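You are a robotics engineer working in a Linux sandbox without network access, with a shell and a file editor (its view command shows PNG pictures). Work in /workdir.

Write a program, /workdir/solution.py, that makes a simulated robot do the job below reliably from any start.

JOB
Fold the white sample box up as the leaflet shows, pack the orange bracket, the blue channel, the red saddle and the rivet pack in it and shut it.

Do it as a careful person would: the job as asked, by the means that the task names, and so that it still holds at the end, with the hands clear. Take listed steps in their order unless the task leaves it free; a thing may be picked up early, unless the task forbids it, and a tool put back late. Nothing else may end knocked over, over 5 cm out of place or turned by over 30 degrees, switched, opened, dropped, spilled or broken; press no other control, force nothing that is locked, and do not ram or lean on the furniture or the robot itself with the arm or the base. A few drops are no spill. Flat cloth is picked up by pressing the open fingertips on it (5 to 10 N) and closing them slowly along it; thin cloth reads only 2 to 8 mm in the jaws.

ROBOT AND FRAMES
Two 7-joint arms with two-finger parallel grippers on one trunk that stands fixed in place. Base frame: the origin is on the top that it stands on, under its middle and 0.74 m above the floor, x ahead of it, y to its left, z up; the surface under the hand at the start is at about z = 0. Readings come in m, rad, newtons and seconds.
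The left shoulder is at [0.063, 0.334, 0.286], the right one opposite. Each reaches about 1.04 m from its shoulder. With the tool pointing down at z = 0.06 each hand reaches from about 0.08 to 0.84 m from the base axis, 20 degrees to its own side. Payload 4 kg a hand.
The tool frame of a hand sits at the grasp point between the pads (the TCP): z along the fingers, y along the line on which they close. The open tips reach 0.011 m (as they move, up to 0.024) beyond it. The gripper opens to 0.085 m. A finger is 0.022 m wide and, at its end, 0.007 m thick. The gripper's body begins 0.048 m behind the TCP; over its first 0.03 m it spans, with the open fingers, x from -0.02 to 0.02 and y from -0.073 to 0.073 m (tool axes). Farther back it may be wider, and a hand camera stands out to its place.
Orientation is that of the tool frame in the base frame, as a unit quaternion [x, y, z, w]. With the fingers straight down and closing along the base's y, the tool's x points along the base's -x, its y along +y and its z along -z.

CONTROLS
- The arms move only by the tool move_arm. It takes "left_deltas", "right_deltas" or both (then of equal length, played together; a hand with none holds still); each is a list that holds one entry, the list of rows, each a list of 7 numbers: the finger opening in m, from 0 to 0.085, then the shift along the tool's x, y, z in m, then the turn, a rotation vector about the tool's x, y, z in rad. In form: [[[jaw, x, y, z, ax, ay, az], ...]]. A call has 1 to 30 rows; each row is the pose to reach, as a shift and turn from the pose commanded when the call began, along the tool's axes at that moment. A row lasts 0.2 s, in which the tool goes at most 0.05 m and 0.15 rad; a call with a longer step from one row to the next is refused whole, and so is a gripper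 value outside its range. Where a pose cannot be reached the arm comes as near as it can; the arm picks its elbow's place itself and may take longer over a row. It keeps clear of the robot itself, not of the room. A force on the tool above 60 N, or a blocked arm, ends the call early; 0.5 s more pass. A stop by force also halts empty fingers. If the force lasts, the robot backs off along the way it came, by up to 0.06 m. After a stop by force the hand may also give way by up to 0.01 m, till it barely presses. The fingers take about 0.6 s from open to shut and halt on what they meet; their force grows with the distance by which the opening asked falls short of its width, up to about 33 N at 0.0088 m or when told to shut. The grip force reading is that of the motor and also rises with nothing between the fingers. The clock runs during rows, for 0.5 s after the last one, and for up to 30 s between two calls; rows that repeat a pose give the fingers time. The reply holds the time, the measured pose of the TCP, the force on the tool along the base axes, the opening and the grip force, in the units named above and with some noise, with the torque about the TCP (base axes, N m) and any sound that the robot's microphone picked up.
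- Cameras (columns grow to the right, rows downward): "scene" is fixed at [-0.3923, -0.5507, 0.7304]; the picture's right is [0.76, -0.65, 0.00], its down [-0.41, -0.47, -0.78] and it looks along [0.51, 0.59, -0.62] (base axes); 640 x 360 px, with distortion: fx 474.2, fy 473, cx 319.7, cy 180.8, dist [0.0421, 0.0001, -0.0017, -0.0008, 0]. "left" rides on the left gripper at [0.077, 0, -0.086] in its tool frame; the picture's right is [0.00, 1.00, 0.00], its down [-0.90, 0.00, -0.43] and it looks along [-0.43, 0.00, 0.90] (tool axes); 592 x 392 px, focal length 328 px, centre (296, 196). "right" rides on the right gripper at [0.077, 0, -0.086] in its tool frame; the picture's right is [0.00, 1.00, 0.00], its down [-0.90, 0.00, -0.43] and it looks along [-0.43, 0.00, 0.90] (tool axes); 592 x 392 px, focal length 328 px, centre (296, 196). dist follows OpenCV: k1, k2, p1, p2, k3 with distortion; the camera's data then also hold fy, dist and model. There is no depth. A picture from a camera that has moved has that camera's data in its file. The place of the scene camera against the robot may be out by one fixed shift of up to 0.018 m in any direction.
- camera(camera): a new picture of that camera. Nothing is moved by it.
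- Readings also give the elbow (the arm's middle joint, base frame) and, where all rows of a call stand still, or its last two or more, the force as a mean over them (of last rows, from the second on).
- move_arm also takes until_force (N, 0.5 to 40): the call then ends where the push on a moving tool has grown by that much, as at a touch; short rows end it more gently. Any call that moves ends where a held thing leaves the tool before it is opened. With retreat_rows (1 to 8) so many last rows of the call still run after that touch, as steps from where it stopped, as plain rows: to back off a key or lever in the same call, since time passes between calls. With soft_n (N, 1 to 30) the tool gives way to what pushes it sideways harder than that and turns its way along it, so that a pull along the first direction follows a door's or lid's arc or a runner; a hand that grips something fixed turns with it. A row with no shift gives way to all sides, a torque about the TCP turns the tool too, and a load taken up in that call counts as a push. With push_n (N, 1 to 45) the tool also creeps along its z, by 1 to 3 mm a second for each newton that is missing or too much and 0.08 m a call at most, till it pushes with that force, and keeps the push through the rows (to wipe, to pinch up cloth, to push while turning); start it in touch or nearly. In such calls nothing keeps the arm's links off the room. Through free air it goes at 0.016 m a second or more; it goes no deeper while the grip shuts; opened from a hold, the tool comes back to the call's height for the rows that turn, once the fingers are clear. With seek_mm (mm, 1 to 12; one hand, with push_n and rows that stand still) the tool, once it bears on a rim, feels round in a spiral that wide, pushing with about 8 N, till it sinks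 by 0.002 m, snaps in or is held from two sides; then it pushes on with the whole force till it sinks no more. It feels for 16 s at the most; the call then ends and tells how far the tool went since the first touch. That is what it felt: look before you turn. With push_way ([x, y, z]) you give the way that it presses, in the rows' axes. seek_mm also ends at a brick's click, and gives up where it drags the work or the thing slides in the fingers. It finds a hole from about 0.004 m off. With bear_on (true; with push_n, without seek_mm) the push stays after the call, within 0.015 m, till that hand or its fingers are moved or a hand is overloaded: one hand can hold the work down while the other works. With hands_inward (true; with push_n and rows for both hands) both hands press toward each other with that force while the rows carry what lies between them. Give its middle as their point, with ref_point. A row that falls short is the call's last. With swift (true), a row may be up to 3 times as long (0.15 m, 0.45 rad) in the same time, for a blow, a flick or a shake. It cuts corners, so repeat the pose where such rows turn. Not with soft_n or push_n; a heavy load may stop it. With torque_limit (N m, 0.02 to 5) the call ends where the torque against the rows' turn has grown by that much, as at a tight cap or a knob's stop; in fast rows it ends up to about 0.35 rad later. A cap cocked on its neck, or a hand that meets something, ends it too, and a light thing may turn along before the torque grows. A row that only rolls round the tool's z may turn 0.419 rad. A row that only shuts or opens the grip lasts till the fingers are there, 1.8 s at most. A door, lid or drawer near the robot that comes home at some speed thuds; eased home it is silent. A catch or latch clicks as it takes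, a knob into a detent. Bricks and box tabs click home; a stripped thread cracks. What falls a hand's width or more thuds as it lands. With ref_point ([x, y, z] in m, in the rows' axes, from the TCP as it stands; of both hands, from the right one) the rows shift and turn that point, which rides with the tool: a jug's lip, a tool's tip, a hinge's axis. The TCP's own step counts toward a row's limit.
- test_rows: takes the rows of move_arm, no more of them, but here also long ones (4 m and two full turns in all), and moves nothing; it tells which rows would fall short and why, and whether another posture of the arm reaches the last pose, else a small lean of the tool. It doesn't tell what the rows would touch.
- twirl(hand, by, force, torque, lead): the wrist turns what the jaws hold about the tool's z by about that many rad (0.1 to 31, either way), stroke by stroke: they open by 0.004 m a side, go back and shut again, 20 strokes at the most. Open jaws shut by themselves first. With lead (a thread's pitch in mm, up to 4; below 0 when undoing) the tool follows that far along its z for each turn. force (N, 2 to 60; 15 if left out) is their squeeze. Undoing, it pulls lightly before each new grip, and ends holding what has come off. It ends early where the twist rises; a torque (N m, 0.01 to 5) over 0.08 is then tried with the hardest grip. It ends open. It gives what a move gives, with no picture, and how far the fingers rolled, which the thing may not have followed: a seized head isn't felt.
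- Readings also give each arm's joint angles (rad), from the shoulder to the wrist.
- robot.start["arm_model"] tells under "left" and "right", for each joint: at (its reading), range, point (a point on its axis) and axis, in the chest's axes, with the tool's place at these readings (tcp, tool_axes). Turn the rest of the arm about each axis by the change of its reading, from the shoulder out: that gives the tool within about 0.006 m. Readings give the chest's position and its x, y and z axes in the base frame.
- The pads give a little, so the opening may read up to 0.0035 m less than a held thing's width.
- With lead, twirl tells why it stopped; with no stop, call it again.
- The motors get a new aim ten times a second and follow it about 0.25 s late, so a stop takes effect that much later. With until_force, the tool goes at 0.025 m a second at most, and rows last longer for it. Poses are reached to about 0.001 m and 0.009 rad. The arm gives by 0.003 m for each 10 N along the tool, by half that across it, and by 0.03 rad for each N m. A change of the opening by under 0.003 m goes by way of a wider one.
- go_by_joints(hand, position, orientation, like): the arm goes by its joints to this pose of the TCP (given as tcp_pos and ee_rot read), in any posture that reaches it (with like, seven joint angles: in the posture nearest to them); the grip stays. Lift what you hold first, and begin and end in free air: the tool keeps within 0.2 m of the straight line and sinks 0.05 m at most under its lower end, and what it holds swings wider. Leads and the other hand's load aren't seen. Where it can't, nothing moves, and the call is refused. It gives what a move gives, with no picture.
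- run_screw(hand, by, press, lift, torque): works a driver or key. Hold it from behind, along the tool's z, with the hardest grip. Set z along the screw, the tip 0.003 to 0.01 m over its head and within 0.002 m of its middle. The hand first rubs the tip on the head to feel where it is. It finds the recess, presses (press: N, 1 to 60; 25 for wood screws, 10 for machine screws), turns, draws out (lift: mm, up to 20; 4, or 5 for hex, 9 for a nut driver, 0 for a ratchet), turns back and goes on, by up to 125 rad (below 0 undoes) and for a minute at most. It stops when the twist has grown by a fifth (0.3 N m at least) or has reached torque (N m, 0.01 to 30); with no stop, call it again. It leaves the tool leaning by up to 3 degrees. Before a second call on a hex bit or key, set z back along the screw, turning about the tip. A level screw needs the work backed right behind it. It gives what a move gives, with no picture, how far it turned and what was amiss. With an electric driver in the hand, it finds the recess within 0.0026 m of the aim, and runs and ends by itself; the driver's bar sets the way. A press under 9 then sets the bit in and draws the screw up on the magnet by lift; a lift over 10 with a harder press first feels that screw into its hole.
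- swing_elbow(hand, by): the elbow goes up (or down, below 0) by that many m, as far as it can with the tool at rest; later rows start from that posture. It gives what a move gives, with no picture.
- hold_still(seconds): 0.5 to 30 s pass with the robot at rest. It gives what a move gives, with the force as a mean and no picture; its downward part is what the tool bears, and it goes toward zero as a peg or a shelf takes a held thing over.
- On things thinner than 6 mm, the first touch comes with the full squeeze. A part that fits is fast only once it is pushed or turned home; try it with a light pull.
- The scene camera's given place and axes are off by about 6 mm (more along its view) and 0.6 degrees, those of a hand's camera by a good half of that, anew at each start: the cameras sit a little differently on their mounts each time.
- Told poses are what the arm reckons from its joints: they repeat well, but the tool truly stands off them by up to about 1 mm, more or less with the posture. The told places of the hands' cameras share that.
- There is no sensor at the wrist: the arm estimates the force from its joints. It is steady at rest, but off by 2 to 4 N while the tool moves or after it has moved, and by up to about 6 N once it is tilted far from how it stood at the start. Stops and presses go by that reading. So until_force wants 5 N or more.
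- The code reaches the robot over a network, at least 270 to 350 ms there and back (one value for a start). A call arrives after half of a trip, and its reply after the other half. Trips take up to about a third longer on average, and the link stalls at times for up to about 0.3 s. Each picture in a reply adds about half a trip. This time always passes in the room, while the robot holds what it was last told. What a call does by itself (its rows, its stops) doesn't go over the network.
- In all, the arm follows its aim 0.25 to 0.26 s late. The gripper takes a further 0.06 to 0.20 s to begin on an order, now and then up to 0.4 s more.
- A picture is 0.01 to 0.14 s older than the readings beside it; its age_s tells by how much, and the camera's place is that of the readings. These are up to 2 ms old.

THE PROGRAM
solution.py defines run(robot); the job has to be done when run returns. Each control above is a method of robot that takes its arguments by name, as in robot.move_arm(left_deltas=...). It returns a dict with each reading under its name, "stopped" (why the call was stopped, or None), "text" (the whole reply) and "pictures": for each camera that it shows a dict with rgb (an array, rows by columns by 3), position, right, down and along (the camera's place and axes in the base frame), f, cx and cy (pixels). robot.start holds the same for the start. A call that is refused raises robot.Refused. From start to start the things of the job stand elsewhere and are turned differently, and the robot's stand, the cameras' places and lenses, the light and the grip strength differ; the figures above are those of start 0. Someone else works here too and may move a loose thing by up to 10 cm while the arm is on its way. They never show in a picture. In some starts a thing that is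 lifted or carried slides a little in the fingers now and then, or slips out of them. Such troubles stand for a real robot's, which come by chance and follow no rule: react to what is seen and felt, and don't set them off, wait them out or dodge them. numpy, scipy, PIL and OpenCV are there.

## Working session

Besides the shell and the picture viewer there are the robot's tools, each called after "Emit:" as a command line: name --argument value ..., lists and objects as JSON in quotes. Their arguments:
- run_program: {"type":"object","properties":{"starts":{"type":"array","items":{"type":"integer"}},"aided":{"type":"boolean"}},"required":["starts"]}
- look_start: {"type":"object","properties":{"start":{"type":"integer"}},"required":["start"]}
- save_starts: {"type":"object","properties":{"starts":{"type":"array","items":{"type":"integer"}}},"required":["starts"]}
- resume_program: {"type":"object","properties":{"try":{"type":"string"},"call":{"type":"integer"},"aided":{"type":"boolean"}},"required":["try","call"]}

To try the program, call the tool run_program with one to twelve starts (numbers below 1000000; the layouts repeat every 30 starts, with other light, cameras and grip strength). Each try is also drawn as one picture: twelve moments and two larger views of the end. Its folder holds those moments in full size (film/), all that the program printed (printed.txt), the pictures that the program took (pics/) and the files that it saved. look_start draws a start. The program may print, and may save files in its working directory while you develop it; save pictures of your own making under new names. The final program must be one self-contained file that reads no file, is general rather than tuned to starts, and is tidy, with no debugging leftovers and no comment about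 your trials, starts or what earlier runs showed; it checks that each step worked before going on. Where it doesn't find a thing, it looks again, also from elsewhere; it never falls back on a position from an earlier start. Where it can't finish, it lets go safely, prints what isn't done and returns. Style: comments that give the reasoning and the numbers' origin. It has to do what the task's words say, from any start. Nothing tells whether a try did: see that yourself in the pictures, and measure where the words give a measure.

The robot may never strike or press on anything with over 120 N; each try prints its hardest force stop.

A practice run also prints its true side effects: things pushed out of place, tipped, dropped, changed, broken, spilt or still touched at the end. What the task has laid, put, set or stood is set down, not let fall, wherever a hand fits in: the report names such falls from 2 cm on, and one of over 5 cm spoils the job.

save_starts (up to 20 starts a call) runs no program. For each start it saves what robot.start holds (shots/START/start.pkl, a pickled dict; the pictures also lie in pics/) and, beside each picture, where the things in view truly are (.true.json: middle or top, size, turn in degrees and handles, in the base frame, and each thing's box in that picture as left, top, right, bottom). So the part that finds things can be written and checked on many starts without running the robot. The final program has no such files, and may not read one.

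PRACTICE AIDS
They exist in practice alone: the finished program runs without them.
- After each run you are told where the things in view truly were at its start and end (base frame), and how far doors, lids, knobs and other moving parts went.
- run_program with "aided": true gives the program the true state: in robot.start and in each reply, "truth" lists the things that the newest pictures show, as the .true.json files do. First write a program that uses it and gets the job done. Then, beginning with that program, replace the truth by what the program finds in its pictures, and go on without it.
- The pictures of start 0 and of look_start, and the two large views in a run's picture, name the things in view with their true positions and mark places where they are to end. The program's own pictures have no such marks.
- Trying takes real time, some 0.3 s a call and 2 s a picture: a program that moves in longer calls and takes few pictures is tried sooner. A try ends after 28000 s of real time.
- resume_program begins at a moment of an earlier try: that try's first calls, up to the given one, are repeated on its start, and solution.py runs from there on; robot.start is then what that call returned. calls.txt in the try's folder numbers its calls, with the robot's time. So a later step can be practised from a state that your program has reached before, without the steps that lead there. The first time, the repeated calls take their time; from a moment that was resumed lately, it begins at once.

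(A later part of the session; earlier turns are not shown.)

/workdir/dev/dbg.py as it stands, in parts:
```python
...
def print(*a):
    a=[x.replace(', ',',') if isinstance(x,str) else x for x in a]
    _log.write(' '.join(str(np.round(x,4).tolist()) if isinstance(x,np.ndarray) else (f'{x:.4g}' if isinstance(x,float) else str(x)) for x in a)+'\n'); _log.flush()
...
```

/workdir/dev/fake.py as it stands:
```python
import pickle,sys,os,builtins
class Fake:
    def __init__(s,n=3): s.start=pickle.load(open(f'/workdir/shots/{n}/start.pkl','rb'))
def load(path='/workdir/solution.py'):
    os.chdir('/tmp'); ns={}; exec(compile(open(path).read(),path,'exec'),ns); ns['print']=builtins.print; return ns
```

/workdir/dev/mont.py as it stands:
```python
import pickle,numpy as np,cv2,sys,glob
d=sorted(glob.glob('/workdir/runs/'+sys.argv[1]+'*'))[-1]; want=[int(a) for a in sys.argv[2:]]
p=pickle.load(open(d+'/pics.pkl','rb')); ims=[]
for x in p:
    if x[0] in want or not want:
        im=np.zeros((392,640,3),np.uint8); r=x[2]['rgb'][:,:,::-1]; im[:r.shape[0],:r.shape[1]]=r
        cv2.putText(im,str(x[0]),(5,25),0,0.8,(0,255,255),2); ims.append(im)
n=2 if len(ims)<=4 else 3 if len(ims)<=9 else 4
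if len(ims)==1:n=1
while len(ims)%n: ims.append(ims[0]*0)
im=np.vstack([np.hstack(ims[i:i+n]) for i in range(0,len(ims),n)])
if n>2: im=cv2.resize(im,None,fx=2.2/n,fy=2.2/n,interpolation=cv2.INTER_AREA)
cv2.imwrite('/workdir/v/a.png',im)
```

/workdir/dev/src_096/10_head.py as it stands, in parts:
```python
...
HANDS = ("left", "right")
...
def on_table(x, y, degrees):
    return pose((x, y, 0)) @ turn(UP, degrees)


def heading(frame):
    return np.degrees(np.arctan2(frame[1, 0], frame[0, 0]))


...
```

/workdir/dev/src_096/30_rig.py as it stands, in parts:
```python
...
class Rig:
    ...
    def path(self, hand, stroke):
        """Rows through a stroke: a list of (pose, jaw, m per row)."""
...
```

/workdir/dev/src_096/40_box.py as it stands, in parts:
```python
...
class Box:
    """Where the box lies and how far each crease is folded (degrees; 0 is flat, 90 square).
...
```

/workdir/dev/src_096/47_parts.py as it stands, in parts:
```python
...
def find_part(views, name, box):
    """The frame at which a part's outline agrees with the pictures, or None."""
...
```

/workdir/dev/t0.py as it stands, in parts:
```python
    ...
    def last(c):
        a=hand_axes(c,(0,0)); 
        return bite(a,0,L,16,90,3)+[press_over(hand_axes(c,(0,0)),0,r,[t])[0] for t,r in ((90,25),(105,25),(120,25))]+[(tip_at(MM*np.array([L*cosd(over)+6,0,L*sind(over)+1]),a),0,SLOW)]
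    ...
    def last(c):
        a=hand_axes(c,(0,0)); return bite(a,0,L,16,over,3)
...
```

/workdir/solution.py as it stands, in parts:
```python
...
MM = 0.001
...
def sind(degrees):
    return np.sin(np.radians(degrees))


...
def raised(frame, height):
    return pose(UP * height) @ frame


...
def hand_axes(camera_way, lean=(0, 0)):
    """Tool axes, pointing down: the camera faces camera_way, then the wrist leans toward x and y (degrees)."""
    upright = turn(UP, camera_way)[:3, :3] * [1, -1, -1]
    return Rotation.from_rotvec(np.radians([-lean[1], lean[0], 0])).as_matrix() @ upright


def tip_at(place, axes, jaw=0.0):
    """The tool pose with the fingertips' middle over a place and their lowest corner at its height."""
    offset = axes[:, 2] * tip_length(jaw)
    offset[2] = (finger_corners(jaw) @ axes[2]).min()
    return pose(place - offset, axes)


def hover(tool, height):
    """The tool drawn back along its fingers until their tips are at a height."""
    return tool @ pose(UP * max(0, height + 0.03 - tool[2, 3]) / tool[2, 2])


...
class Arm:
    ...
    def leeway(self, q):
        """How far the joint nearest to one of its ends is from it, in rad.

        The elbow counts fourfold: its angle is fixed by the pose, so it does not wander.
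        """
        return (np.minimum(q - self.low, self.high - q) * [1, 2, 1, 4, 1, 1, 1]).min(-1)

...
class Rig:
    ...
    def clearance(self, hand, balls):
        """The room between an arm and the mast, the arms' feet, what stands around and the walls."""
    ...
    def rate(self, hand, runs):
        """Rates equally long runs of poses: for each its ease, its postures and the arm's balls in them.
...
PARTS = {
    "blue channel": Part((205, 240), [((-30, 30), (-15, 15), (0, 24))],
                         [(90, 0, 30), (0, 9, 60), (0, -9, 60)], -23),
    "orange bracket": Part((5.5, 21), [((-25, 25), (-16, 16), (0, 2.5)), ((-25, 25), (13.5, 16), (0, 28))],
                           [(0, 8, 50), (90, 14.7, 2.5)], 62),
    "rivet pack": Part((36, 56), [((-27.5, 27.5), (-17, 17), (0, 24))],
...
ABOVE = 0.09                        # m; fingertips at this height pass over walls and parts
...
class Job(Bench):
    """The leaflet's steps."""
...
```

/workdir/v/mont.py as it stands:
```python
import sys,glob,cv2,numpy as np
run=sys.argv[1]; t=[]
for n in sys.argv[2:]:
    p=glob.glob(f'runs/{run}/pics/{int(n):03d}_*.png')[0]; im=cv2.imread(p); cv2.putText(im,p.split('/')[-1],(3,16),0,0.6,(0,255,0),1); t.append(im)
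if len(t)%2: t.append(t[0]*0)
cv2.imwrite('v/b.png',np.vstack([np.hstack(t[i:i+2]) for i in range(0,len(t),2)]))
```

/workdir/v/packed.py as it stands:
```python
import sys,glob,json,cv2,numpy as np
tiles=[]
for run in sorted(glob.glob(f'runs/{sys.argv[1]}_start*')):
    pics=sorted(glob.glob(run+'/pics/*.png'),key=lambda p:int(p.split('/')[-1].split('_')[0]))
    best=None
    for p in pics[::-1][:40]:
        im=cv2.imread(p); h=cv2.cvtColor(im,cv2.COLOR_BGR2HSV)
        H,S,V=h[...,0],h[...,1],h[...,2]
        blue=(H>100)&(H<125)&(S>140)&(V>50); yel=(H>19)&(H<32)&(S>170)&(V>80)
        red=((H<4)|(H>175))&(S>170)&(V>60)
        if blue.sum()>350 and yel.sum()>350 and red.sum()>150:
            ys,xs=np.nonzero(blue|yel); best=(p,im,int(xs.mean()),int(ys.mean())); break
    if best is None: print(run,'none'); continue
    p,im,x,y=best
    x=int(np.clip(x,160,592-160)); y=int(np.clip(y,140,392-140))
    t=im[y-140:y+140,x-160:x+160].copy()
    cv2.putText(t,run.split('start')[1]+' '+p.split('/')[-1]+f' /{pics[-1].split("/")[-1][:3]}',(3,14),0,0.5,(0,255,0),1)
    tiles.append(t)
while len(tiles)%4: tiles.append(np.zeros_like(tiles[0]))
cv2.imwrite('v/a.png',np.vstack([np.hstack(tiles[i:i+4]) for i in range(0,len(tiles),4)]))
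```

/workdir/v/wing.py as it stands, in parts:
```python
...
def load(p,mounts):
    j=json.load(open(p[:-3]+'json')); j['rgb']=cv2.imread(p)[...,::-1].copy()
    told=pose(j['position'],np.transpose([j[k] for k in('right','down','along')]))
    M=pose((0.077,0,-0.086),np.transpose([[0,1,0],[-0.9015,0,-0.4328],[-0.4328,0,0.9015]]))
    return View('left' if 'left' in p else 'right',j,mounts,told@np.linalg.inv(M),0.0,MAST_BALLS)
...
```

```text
start 179: the program ran to its end; ended at 1424 s after 512 calls; force stops 0; side effects: none; picture: runs/096_start179/film.png
truly, at the start (base frame, m): white sample box middle [0.199, 0.146, 0.002], turned 79.0 degrees; orange bracket middle [0.278, -0.088, 0.014], turned 64.0 degrees; white sample box inside top [0.197, 0.146, 0.003], turned 79.0 degrees; blue channel middle [0.12, -0.19, 0.012], turned -25.0 degrees; red saddle middle [0.208, 0.313, 0.012], turned 157.0 degrees; rivet pack middle [0.124, -0.078, 0.012], turned 35.0 degrees; white sample box left front ear middle [0.256, 0.017, 0.002], turned to 0.0 degrees (shut 90.0, open 0.0); white sample box right front ear middle [0.299, 0.245, 0.002], turned to 0.0 degrees (shut 90.0, open 0.0); white sample box inner wall middle [0.321, 0.123, 0.002], turned to 0.0 degrees (shut 90.0, open 0.0); white sample box wall top middle [0.299, 0.127, 0.002], turned to 0.0 degrees (shut 90.0, open 0.0); white sample box front wall middle [0.276, 0.131, 0.002], turned to -0.0 degrees (shut 90.0, open 0.0); white sample box left side middle [0.178, 0.031, 0.002], turned to 0.0 degrees (shut 90.0, open 0.0); white sample box right side middle [0.22, 0.26, 0.002], turned to -0.0 degrees (shut 90.0, open 0.0); white sample box left back ear middle [0.101, 0.046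, 0.002], turned to 0.0 degrees (shut 90.0, open 0.0); white sample box back wall middle [0.122, 0.16, 0.002], turned to -0.0 degrees (shut 90.0, open 0.0)
truly, at the end (base frame, m): white sample box inside top [0.219, -0.084, 0.003], turned 15.0 degrees; white sample box wall top middle [0.234, -0.14, 0.041], turned to 89.7 degrees (shut 90.0, open 0.0); white sample box front wall middle [0.235, -0.143, 0.021], turned to 89.2 degrees (shut 90.0, open 0.0); white sample box inner wall middle [0.233, -0.136, 0.021], turned to 89.3 degrees (shut 90.0, open 0.0); white sample box lid flap middle [0.232, -0.132, 0.021], turned to 86.8 degrees (shut 90.0, open 0.0); white sample box right lid wing middle [0.307, -0.058, 0.024], turned to 90.8 degrees (shut 90.0, open 0.0); white sample box right side middle [0.313, -0.06, 0.021], turned to 89.4 degrees (shut 90.0, open 0.0); white sample box lid middle [0.218, -0.08, 0.039], turned to 93.1 degrees (shut 90.0, open 0.0); white sample box right back ear middle [0.277, -0.012, 0.021], turned to 89.4 degrees (shut 90.0, open 0.0); white sample box back wall middle [0.204, -0.028, 0.021], turned to 89.0 degrees (shut 90.0, open 0.0); white sample box left side middle [0.126, -0.11, 0.021], turned to 89.2 degrees (shut 90.0, open 0.0)
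truly, parts that move: white sample box left front ear turns from 90 (shut) to 0 (open) degrees: 0 at the start, -38.7 to 149.1 on the way, 89.5 at the end; white sample box right front ear turns from 90 (shut) to 0 (open) degrees: 0 at the start, -40.9 to 155.4 on the way, 89.5 at the end; white sample box inner wall turns from 90 (shut) to 0 (open) degrees: 0 at the start, -1.4 to 108 on the way, 89.3 at the end; white sample box wall top turns from 90 (shut) to 0 (open) degrees: 0 at the start, -0.2 to 93.6 on the way, 89.7 at the end; white sample box front wall turns from 90 (shut) to 0 (open) degrees: -0 at the start, -0.1 to 90.6 on the way, 89.2 at the end; white sample box left side turns from 90 (shut) to 0 (open) degrees: 0 at the start, -0.1 to 148.3 on the way, 89.2 at the end; white sample box right side turns from 90 (shut) to 0 (open) degrees: -0 at the start, -0 to 150.3 on the way, 89.4 at the end; white sample box left back ear turns from 90 (shut) to 0 (open) degrees: 0 at the start, -38.7 to 157.8 on the way, 89.4 at the end
The box is folded, packed and shut.

start 180: the program ran to its end; ended at 1429 s after 528 calls; force stops 0; side effects: none; picture: runs/096_start180/film.png
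truly, at the start (base frame, m): white sample box middle [0.117, -0.159, 0.002], turned -102.0 degrees; orange bracket middle [0.004, 0.17, 0.014], turned 27.0 degrees; white sample box inside top [0.118, -0.159, 0.003], turned -102.0 degrees; blue channel middle [0.179, 0.088, 0.012], turned -112.0 degrees; red saddle middle [0.191, -0.323, 0.012], turned 115.0 degrees; rivet pack middle [0.395, 0.046, 0.012], turned -180.0 degrees; leaflet middle [0.485, -0.218, 0.133], turned -98.0 degrees; white sample box left lid wing middle [0.29, -0.086, 0.002], turned to 0.0 degrees (shut 90.0, open 0.0); duct tape middle [0.54, 0.37, 0.024], turned -90.0 degrees; white sample box right lid wing middle [0.247, -0.294, 0.002], turned to 0.0 degrees (shut 90.0, open 0.0); white sample box lid flap middle [0.334, -0.204, 0.002], turned to 0.0 degrees (shut 90.0, open 0.0)
truly, at the end (base frame, m): white sample box inside top [0.22, -0.083, 0.003], turned 15.0 degrees; leaflet middle [0.485, -0.218, 0.133], turned -98.0 degrees; white sample box wall top middle [0.235, -0.139, 0.041], turned to 87.1 degrees (shut 90.0, open 0.0); white sample box front wall middle [0.236, -0.142, 0.021], turned to 89.2 degrees (shut 90.0, open 0.0); white sample box inner wall middle [0.234, -0.135, 0.022], turned to 91.9 degrees (shut 90.0, open 0.0); white sample box lid flap middle [0.233, -0.132, 0.021], turned to 87.0 degrees (shut 90.0, open 0.0); white sample box right lid wing middle [0.308, -0.058, 0.024], turned to 90.7 degrees (shut 90.0, open 0.0); white sample box right side middle [0.313, -0.06, 0.021], turned to 89.5 degrees (shut 90.0, open 0.0); white sample box lid middle [0.219, -0.08, 0.039], turned to 92.9 degrees (shut 90.0, open 0.0); white sample box back wall middle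 [0.205, -0.028, 0.021], turned to 89.2 degrees (shut 90.0, open 0.0); white sample box left lid wing middle [0.13, -0.106, 0.024], turned to 90.5 degrees (shut 90.0, open 0.0); duct tape middle [0.54, 0.37, 0.024], turned -90.0 degrees; white sample box left side middle [0.127, -0.11, 0.021], turned to 89.2 degrees (shut 90.0, open 0.0)
truly, parts that move: white sample box left lid wing turns from 90 (shut) to 0 (open) degrees: 0 at the start, 0 to 159.3 on the way, 90.5 at the end; white sample box right lid wing turns from 90 (shut) to 0 (open) degrees: 0 at the start, 0 to 159.6 on the way, 90.7 at the end; white sample box lid flap turns from 90 (shut) to 0 (open) degrees: 0 at the start, 0 to 105.1 on the way, 87 at the end; white sample box lid turns from 90 (shut) to 0 (open) degrees: -0 at the start, -0 to 92.9 on the way, 92.9 at the end; white sample box back wall turns from 90 (shut) to 0 (open) degrees: -0 at the start, -0.5 to 90.7 on the way, 89.2 at the end; white sample box left back ear turns from 90 (shut) to 0 (open) degrees: 0 at the start, -32.5 to 157.6 on the way, 89.4 at the end; white sample box right back ear turns from 90 (shut) to 0 (open) degrees: 0 at the start, -37.3 to 159.1 on the way, 90.1 at the end; white sample box left side turns from 90 (shut) to 0 (open) degrees: 0 at the start, 0 to 147.4 on the way, 89.2 at the end
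The box is folded, packed and shut.

start 181: the program ran to its end; ended at 1421 s after 517 calls; force stops 0; side effects: none; picture: runs/096_start181/film.png
truly, at the start (base frame, m): white sample box middle [0.209, -0.003, 0.002], turned 103.0 degrees; orange bracket middle [0.211, -0.195, 0.014], turned 158.0 degrees; white sample box inside top [0.208, -0.003, 0.003], turned 103.0 degrees; blue channel middle [0.173, -0.286, 0.012], turned 67.0 degrees; red saddle middle [0.079, 0.242, 0.012], turned 128.0 degrees; rivet pack middle [0.002, -0.183, 0.012], turned -165.0 degrees; white sample box inner wall middle [0.33, 0.025, 0.002], turned to 0.0 degrees (shut 90.0, open 0.0); white sample box wall top middle [0.309, 0.02, 0.002], turned to -0.0 degrees (shut 90.0, open 0.0); white sample box left front ear middle [0.313, -0.098, 0.002], turned to 0.0 degrees (shut 90.0, open 0.0); white sample box front wall middle [0.286, 0.015, 0.002], turned to -0.0 degrees (shut 90.0, open 0.0); white sample box right front ear middle [0.262, 0.128, 0.002], turned to 0.0 degrees (shut 90.0, open 0.0); white sample box left side middle [0.235, -0.116, 0.002], turned to 0.0 degrees (shut 90.0, open 0.0)
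truly, at the end (base frame, m): white sample box inside top [0.219, -0.083, 0.003], turned 15.0 degrees; white sample box wall top middle [0.234, -0.138, 0.041], turned to 87.7 degrees (shut 90.0, open 0.0); white sample box front wall middle [0.235, -0.142, 0.021], turned to 89.2 degrees (shut 90.0, open 0.0); white sample box inner wall middle [0.233, -0.135, 0.022], turned to 91.2 degrees (shut 90.0, open 0.0); white sample box lid flap middle [0.232, -0.131, 0.022], turned to 87.6 degrees (shut 90.0, open 0.0); white sample box right lid wing middle [0.307, -0.057, 0.025], turned to 91.0 degrees (shut 90.0, open 0.0); white sample box right side middle [0.313, -0.059, 0.021], turned to 89.3 degrees (shut 90.0, open 0.0); white sample box lid middle [0.218, -0.079, 0.039], turned to 92.3 degrees (shut 90.0, open 0.0); white sample box back wall middle [0.204, -0.027, 0.021], turned to 89.2 degrees (shut 90.0, open 0.0); white sample box left side middle [0.126, -0.109, 0.021], turned to 89.1 degrees (shut 90.0, open 0.0)
truly, parts that move: white sample box inner wall turns from 90 (shut) to 0 (open) degrees: 0 at the start, -1.7 to 123.6 on the way, 91.2 at the end; white sample box wall top turns from 90 (shut) to 0 (open) degrees: -0 at the start, -0 to 90.4 on the way, 87.7 at the end; white sample box left front ear turns from 90 (shut) to 0 (open) degrees: 0 at the start, -38.3 to 147.4 on the way, 89.5 at the end; white sample box front wall turns from 90 (shut) to 0 (open) degrees: -0 at the start, -0.1 to 90.6 on the way, 89.2 at the end; white sample box right front ear turns from 90 (shut) to 0 (open) degrees: 0 at the start, -39 to 156.6 on the way, 89.5 at the end; white sample box left side turns from 90 (shut) to 0 (open) degrees: 0 at the start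, -0.1 to 148.7 on the way, 89.1 at the end; white sample box back wall turns from 90 (shut) to 0 (open) degrees: -0 at the start, -0.7 to 90.7 on the way, 89.2 at the end; white sample box lid turns from 90 (shut) to 0 (open) degrees: -0 at the start, -0.2 to 92.3 on the way, 92.3 at the end
The box is folded, packed and shut.

start 182: the program ran to its end; ended at 1626 s after 621 calls; force stops 0; side effects: none; picture: runs/096_start182/film.png
truly, at the start (base frame, m): white sample box middle [0.146, 0.003, 0.002], turned -99.0 degrees; orange bracket middle [0.21, 0.19, 0.014], turned -136.0 degrees; white sample box inside top [0.147, 0.003, 0.003], turned -99.0 degrees; blue channel middle [0.113, 0.235, 0.012], turned 169.0 degrees; red saddle middle [0.057, -0.198, 0.012], turned 125.0 degrees; rivet pack middle [0.313, 0.19, 0.012], turned 73.0 degrees; leaflet middle [0.497, 0.099, 0.133], turned -93.0 degrees; white sample box lid flap middle [0.364, -0.032, 0.002], turned to 0.0 degrees (shut 90.0, open 0.0); white sample box lid middle [0.296, -0.021, 0.002], turned to -0.0 degrees (shut 90.0, open 0.0); white sample box left lid wing middle [0.315, 0.084, 0.002], turned to 0.0 degrees (shut 90.0, open 0.0); white sample box back wall middle [0.224, -0.009, 0.002], turned to -0.0 degrees (shut 90.0, open 0.0); white sample box right lid wing middle [0.282, -0.126, 0.002], turned to 0.0 degrees (shut 90.0, open 0.0); white sample box left back ear middle [0.241, 0.105, 0.002], turned to 0.0 degrees (shut 90.0, open 0.0); duct tape middle [0.54, 0.47, 0.024], turned -90.0 degrees; white sample box right back ear middle [0.204, -0.123, 0.002], turned to 0.0 degrees (shut 90.0, open 0.0); white sample box left side middle [0.164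, 0.118, 0.002], turned to 0.0 degrees (shut 90.0, open 0.0)
truly, at the end (base frame, m): white sample box inside top [0.22, -0.082, 0.003], turned 15.0 degrees; leaflet middle [0.497, 0.099, 0.133], turned -93.0 degrees; white sample box wall top middle [0.235, -0.138, 0.041], turned to 87.6 degrees (shut 90.0, open 0.0); white sample box front wall middle [0.236, -0.141, 0.021], turned to 89.2 degrees (shut 90.0, open 0.0); white sample box inner wall middle [0.234, -0.134, 0.022], turned to 91.4 degrees (shut 90.0, open 0.0); white sample box lid flap middle [0.233, -0.131, 0.021], turned to 87.5 degrees (shut 90.0, open 0.0); white sample box right lid wing middle [0.309, -0.057, 0.024], turned to 89.5 degrees (shut 90.0, open 0.0); white sample box right side middle [0.314, -0.059, 0.021], turned to 89.4 degrees (shut 90.0, open 0.0); white sample box lid middle [0.219, -0.079, 0.039], turned to 92.5 degrees (shut 90.0, open 0.0); white sample box back wall middle [0.205, -0.026, 0.021], turned to 89.6 degrees (shut 90.0, open 0.0); white sample box left lid wing middle [0.131, -0.104, 0.024], turned to 90.8 degrees (shut 90.0, open 0.0); white sample box left side middle [0.127, -0.109, 0.021], turned to 89.2 degrees (shut 90.0, open 0.0); duct tape middle [0.54, 0.47, 0.024], turned -90.0 degrees
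truly, parts that move: white sample box lid flap turns from 90 (shut) to 0 (open) degrees: 0 at the start, 0 to 108.2 on the way, 87.5 at the end; white sample box lid turns from 90 (shut) to 0 (open) degrees: -0 at the start, -0.1 to 92.5 on the way, 92.5 at the end; white sample box left lid wing turns from 90 (shut) to 0 (open) degrees: 0 at the start, 0 to 159.8 on the way, 90.8 at the end; white sample box back wall turns from 90 (shut) to 0 (open) degrees: -0 at the start, -0.1 to 90.7 on the way, 89.6 at the end; white sample box right lid wing turns from 90 (shut) to 0 (open) degrees: 0 at the start, 0 to 157.7 on the way, 89.5 at the end; white sample box left back ear turns from 90 (shut) to 0 (open) degrees: 0 at the start, -35.7 to 156.9 on the way, 89.5 at the end; white sample box right back ear turns from 90 (shut) to 0 (open) degrees: 0 at the start, -30.5 to 156 on the way, 89.5 at the end; white sample box left side turns from 90 (shut) to 0 (open) degrees: 0 at the start, 0 to 148.3 on the way, 89.2 at the end
Broke off a try: the inner wall slipped off the fingers
The box is folded, packed and shut.

start 195: the program ran to its end; ended at 2166 s after 864 calls; force stops 0; side effects: none; picture: runs/096_start195/film.png
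truly, at the start (base frame, m): white sample box middle [0.101, -0.171, 0.002], turned 157.0 degrees; orange bracket middle [0.415, 0.139, 0.014], turned 71.0 degrees; white sample box inside top [0.101, -0.172, 0.003], turned 157.0 degrees; blue channel middle [0.202, 0.243, 0.012], turned 100.0 degrees; red saddle middle [0.176, -0.368, 0.012], turned -13.0 degrees; rivet pack middle [0.211, 0.147, 0.012], turned 24.0 degrees; leaflet middle [0.452, -0.193, 0.133], turned -76.0 degrees; duct tape middle [0.54, 0.37, 0.024], turned -90.0 degrees; white sample box left front ear middle [0.239, -0.142, 0.002], turned to 0.0 degrees (shut 90.0, open 0.0); white sample box left side middle [0.209, -0.216, 0.002], turned to 0.0 degrees (shut 90.0, open 0.0)
truly, at the end (base frame, m): white sample box inside top [0.2, -0.082, 0.003], turned 15.0 degrees; leaflet middle [0.467, -0.193, 0.133], turned -80.0 degrees; white sample box wall top middle [0.214, -0.138, 0.041], turned to 86.8 degrees (shut 90.0, open 0.0); white sample box right lid wing middle [0.289, -0.058, 0.025], turned to 89.6 degrees (shut 90.0, open 0.0); white sample box right side middle [0.294, -0.06, 0.021], turned to 89.1 degrees (shut 90.0, open 0.0); white sample box front wall middle [0.215, -0.141, 0.021], turned to 89.2 degrees (shut 90.0, open 0.0); white sample box inner wall middle [0.213, -0.134, 0.022], turned to 92.1 degrees (shut 90.0, open 0.0); white sample box lid flap middle [0.213, -0.131, 0.022], turned to 87.9 degrees (shut 90.0, open 0.0); white sample box lid middle [0.199, -0.079, 0.039], turned to 92.1 degrees (shut 90.0, open 0.0); duct tape middle [0.54, 0.37, 0.024], turned -90.0 degrees; white sample box back wall middle [0.186, -0.027, 0.021], turned to 89.7 degrees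 (shut 90.0, open 0.0); white sample box left side middle [0.107, -0.108, 0.021], turned to 89.3 degrees (shut 90.0, open 0.0)
truly, parts that move: white sample box left front ear turns from 90 (shut) to 0 (open) degrees: 0 at the start, -37.6 to 149.8 on the way, 89.5 at the end; white sample box left side turns from 90 (shut) to 0 (open) degrees: 0 at the start, -0.1 to 149.5 on the way, 89.3 at the end; white sample box inner wall turns from 90 (shut) to 0 (open) degrees: 0 at the start, -0.2 to 125.4 on the way, 92.1 at the end; white sample box wall top turns from 90 (shut) to 0 (open) degrees: -0 at the start, -0.1 to 90.1 on the way, 86.8 at the end; white sample box front wall turns from 90 (shut) to 0 (open) degrees: -0 at the start, -0.1 to 90.7 on the way, 89.2 at the end; white sample box right front ear turns from 90 (shut) to 0 (open) degrees: 0 at the start, -20.2 to 155.9 on the way, 89.5 at the end; white sample box right side turns from 90 (shut) to 0 (open) degrees: 0 at the start, 0 to 143.7 on the way, 89.1 at the end; white sample box back wall turns from 90 (shut) to 0 (open) degrees: -0 at the start, -0.5 to 90.8 on the way, 89.7 at the end
The box is folded, packed and shut.

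start 202: the program ran to its end; ended at 1636 s after 609 calls; force stops 0; side effects: none; picture: runs/096_start202/film.png
truly, at the start (base frame, m): white sample box middle [0.12, -0.159, 0.002], turned -84.0 degrees; orange bracket middle [0.085, 0.202, 0.014], turned -147.0 degrees; white sample box inside top [0.121, -0.158, 0.003], turned -84.0 degrees; blue channel middle [0.266, 0.2, 0.012], turned -100.0 degrees; red saddle middle [0.186, -0.341, 0.012], turned -49.0 degrees; rivet pack middle [0.173, 0.094, 0.012], turned 29.0 degrees; leaflet middle [0.484, -0.144, 0.133], turned -90.0 degrees; white sample box left lid wing middle [0.263, -0.038, 0.002], turned to 0.0 degrees (shut 90.0, open 0.0); white sample box lid flap middle [0.34, -0.137, 0.002], turned to 0.0 degrees (shut 90.0, open 0.0); duct tape middle [0.54, 0.37, 0.024], turned -90.0 degrees; white sample box left back ear middle [0.186, -0.036, 0.002], turned to 0.0 degrees (shut 90.0, open 0.0); white sample box lid middle [0.271, -0.143, 0.002], turned to -0.0 degrees (shut 90.0, open 0.0); white sample box right lid wing middle [0.284, -0.249, 0.002], turned to 0.0 degrees (shut 90.0, open 0.0); white sample box back wall middle [0.198, -0.151, 0.002], turned to -0.0 degrees (shut 90.0, open 0.0); white sample box left side middle [0.108, -0.043, 0.002], turned to 0.0 degrees (shut 90.0, open 0.0)
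truly, at the end (base frame, m): white sample box inside top [0.219, -0.084, 0.003], turned 15.0 degrees; leaflet middle [0.484, -0.144, 0.133], turned -90.0 degrees; white sample box wall top middle [0.234, -0.14, 0.041], turned to 87.5 degrees (shut 90.0, open 0.0); white sample box front wall middle [0.235, -0.143, 0.021], turned to 89.2 degrees (shut 90.0, open 0.0); white sample box inner wall middle [0.233, -0.136, 0.022], turned to 91.4 degrees (shut 90.0, open 0.0); white sample box lid flap middle [0.232, -0.132, 0.023], turned to 87.9 degrees (shut 90.0, open 0.0); white sample box right lid wing middle [0.308, -0.059, 0.025], turned to 89.5 degrees (shut 90.0, open 0.0); white sample box right side middle [0.313, -0.061, 0.021], turned to 89.2 degrees (shut 90.0, open 0.0); white sample box lid middle [0.218, -0.08, 0.039], turned to 92.1 degrees (shut 90.0, open 0.0); white sample box back wall middle [0.204, -0.028, 0.021], turned to 89.2 degrees (shut 90.0, open 0.0); white sample box left lid wing middle [0.13, -0.106, 0.025], turned to 91.0 degrees (shut 90.0, open 0.0); duct tape middle [0.54, 0.37, 0.024], turned -90.0 degrees; white sample box left side middle [0.126, -0.11, 0.021], turned to 89.0 degrees (shut 90.0, open 0.0)
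truly, parts that move: white sample box left lid wing turns from 90 (shut) to 0 (open) degrees: 0 at the start, 0 to 159.6 on the way, 91 at the end; white sample box lid flap turns from 90 (shut) to 0 (open) degrees: 0 at the start, 0 to 108.6 on the way, 87.9 at the end; white sample box left back ear turns from 90 (shut) to 0 (open) degrees: 0 at the start, -39.4 to 151.2 on the way, 89.4 at the end; white sample box lid turns from 90 (shut) to 0 (open) degrees: -0 at the start, -0 to 92.1 on the way, 92.1 at the end; white sample box right lid wing turns from 90 (shut) to 0 (open) degrees: 0 at the start, -0.1 to 158 on the way, 89.5 at the end; white sample box back wall turns from 90 (shut) to 0 (open) degrees: -0 at the start, -0.6 to 90.7 on the way, 89.2 at the end; white sample box left side turns from 90 (shut) to 0 (open) degrees: 0 at the start, -0.1 to 150 on the way, 89 at the end; white sample box right back ear turns from 90 (shut) to 0 (open) degrees: 0 at the start, -34.3 to 148.6 on the way, 89.4 at the end
Broke off a try: stopped in row 11 (left hand): the held thing left the tool; the commanded pose is now the measured one
Broke off a try: stopped in row 10 (right hand): the held thing left the tool; the commanded pose is now the measured one
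The box is folded, packed and shut.
```

```bash
cd /workdir; python3 v/packed.py 096; cat > v/track.py <<'EOF'
import sys; sys.path.insert(0,'v')
from wing import *
run='runs/096_start173'; last=None
pics=sorted(glob.glob(run+'/pics/*.png'),key=lambda p:int(p.split('/')[-1].split('_')[0]))
def one(p):
    if 'scene' in p: return None
    v=load(p,{h:np.zeros(6) for h in HANDS}); return find_part([v],'red saddle',Box(on_table(0.25,0,0)))
for p,f in zip(pics,Pool(2).map(one,pics)):
    if f is not None and (last is None or np.linalg.norm(f[:2,3]-last[:2,3])>0.012 or p in pics[-45:]):
        print(p.split('/')[-1][:5],f[:2,3].round(3),round(heading(f))%180,end=' | '); last=f
EOF
OMP_NUM_THREADS=1 python3 v/track.py; grep -n "foot" dev/src/*.py; grep -n -A12 "def clearance" dev/src/30_rig.py
```

```text
012_l [-0.006 -0.209] 116 | 066_l [ 0.01 -0.28] 113 | 067_r [ 0.02  -0.273] 114 | 121_r [-0.    -0.271] 67 | 142_r [ 0.014 -0.272] 115 | 189_r [-0.03  -0.299] 35 | 193_r [ 0.015 -0.272] 113 | 674_l [ 0.009 -0.281] 114 | 675_r [ 0.019 -0.273] 114 | 676_l [ 0.01  -0.281] 114 | 677_r [ 0.019 -0.273] 114 | 699_l [ 0.01 -0.28] 112 | 700_r [ 0.019 -0.273] 115 | 701_l [ 0.01  -0.281] 113 | 702_r [ 0.019 -0.273] 114 | 723_l [ 0.01  -0.281] 113 | 724_r [ 0.019 -0.273] 115 | 725_l [ 0.01  -0.281] 114 | 726_r [ 0.019 -0.273] 114 | dev/src/20_arm.py:91:        self.foot = beads((*self.shoulder[:2], 0.04), self.shoulder, 0.052, 6)
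dev/src/30_rig.py:120:        # The robot itself keeps 5 mm off the other arm's foot and 18 mm off its shoulder.
dev/src/30_rig.py:121:        foot = self.arms[other(hand)].foot + np.outer((5, 5, 5, 7, 12, 18), (0, 0, 0, MM))
dev/src/30_rig.py:122:        fixed = np.vstack([MAST_BALLS, foot, self.room])
dev/src/30_rig.py:124:        own_foot = gap(balls[..., :len(HAND_BALLS), :], self.arms[hand].foot)
dev/src/30_rig.py:125:        return np.min([gap(balls, fixed), own_foot, walls.min((-1, -2))], 0)
dev/src/30_rig.py:260:                self.arms[other(hand)].balls(self.joints(other(hand)))] + [arm.foot for arm in self.arms.values()]
dev/src/55_bench.py:283:        The leaflet leans away by over half of any height, and flat card passes under the mast's foot.
118:    def clearance(self, hand, balls):
119-        """The room between an arm and the mast, the arms' feet, what stands around and the walls."""
120-        # The robot itself keeps 5 mm off the other arm's foot and 18 mm off its shoulder.
121-        foot = self.arms[other(hand)].foot + np.outer((5, 5, 5, 7, 12, 18), (0, 0, 0, MM))
122-        fixed = np.vstack([MAST_BALLS, foot, self.room])
123-        walls = np.minimum(balls[..., :2] - self.walls[0], self.walls[1] - balls[..., :2]) - balls[..., 3:]
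124-        own_foot = gap(balls[..., :len(HAND_BALLS), :], self.arms[hand].foot)
125-        return np.min([gap(balls, fixed), own_foot, walls.min((-1, -2))], 0)
126-
127-    def here(self, hand):
128-        return self.aim[hand], self.joints(hand)
129-
130-    def at_work(self, hand):
```

View /workdir/v/a.png

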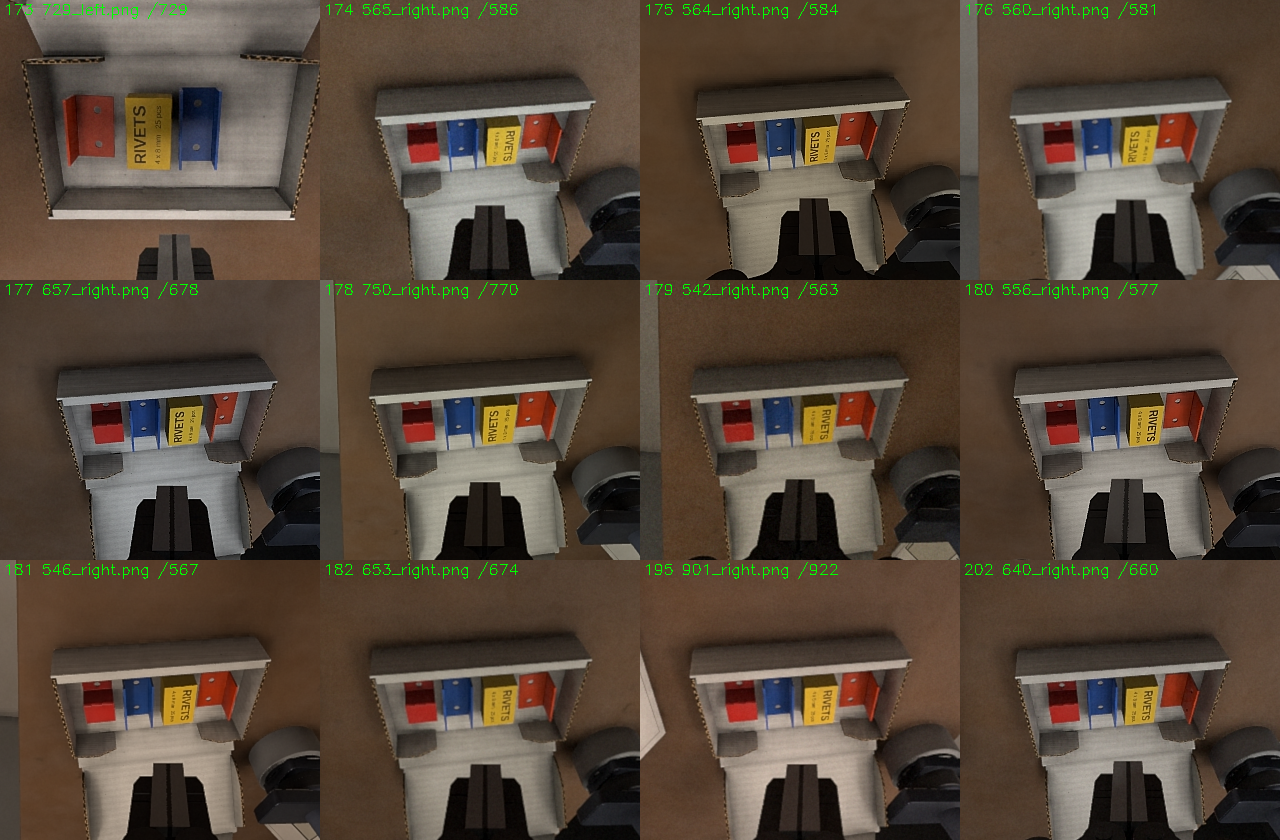

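```bash
cd /workdir; ls runs/096_start173/pics | grep png | sed -n 14,24p | tr '\n' ' '; N=$(ls runs/096_start173/pics | grep png | cut -c1-3 | awk '$1+0<66' | tail -4 | head -2 | sed 's/^0*//'); python3 v/mont.py 096_start173 $N 66 67; cat > v/reach.py <<'EOF'
import sys,time,types; sys.path[:0]=['/workdir','/workdir/dev']
from fake import Fake
from solution import *
job=Job(Fake(23)); rig=job.rig; print({h:a.shoulder for h,a in rig.arms.items()})
f=on_table(0.014,-0.273,114); O=[];R=[]
for grip,flip,lean,side in itertools.product(PARTS['red saddle'].grips,(-90,90),range(-60,61,10),(0,-12,12)):
    d,m,w=grip
    g=f@on_table(0,m*MM,d+flip)@tip_at(np.array([-0.009*sind(lean),0,0.006]),hand_axes(0,(lean,side)),w*MM)
    O.append((d,flip,lean,side)); R.append([hover(g,ABOVE),g,raised(g,0.036)])
for h in HANDS:
    e,q,b=rig.rate(h,np.array(R))
    for k in np.argsort(-e)[:5]: print(h,O[k],round(e[k],2),rig.arms[h].leeway(q[k]).round(2),rig.clearance(h,b[k]).round(3))
EOF
python3 v/reach.py
```

```text
037_right.png 039_right.png 045_left.png 053_left.png 060_left.png 061_right.png 066_left.png 067_right.png 072_right.png 083_right.png 088_right.png {'left': array([0.0601, 0.3299, 0.2859]), 'right': array([ 0.0601, -0.3301,  0.2859])}
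left (90, -90, 30, -12) 0.12 [0.43 0.41 0.4 ] [0.005 0.004 0.007]
left (90, -90, 20, 0) -0.17 [0.58 0.43 0.5 ] [ 0.005 -0.004 -0.005]
left (90, -90, 20, -12) -0.25 [0.71 0.64 0.67] [ 0.021 -0.006 -0.008]
left (0, -90, -40, 0) -0.35 [-0.14  0.18  0.14] [-0.04  -0.064 -0.054]
left (0, -90, -20, -12) -0.35 [-0.14  0.29  0.22] [-0.055 -0.063 -0.066]
right (90, -90, 40, 12) 0.37 [0.77 0.6  0.6 ] [0.02  0.011 0.014]
right (90, -90, 30, 12) 0.12 [0.71 0.05 0.1 ] [0.048 0.01  0.013]
right (90, 90, -30, -12) -0.03 [0.28 0.05 0.1 ] [ 0.048  0.001 -0.001]
right (0, 90, -50, 0) -0.06 [ 0.2   0.05 -0.03] [ 0.052 -0.026 -0.031]
right (0, -90, 50, 0) -0.06 [ 0.89  0.05 -0.03] [ 0.052 -0.026 -0.031]
```

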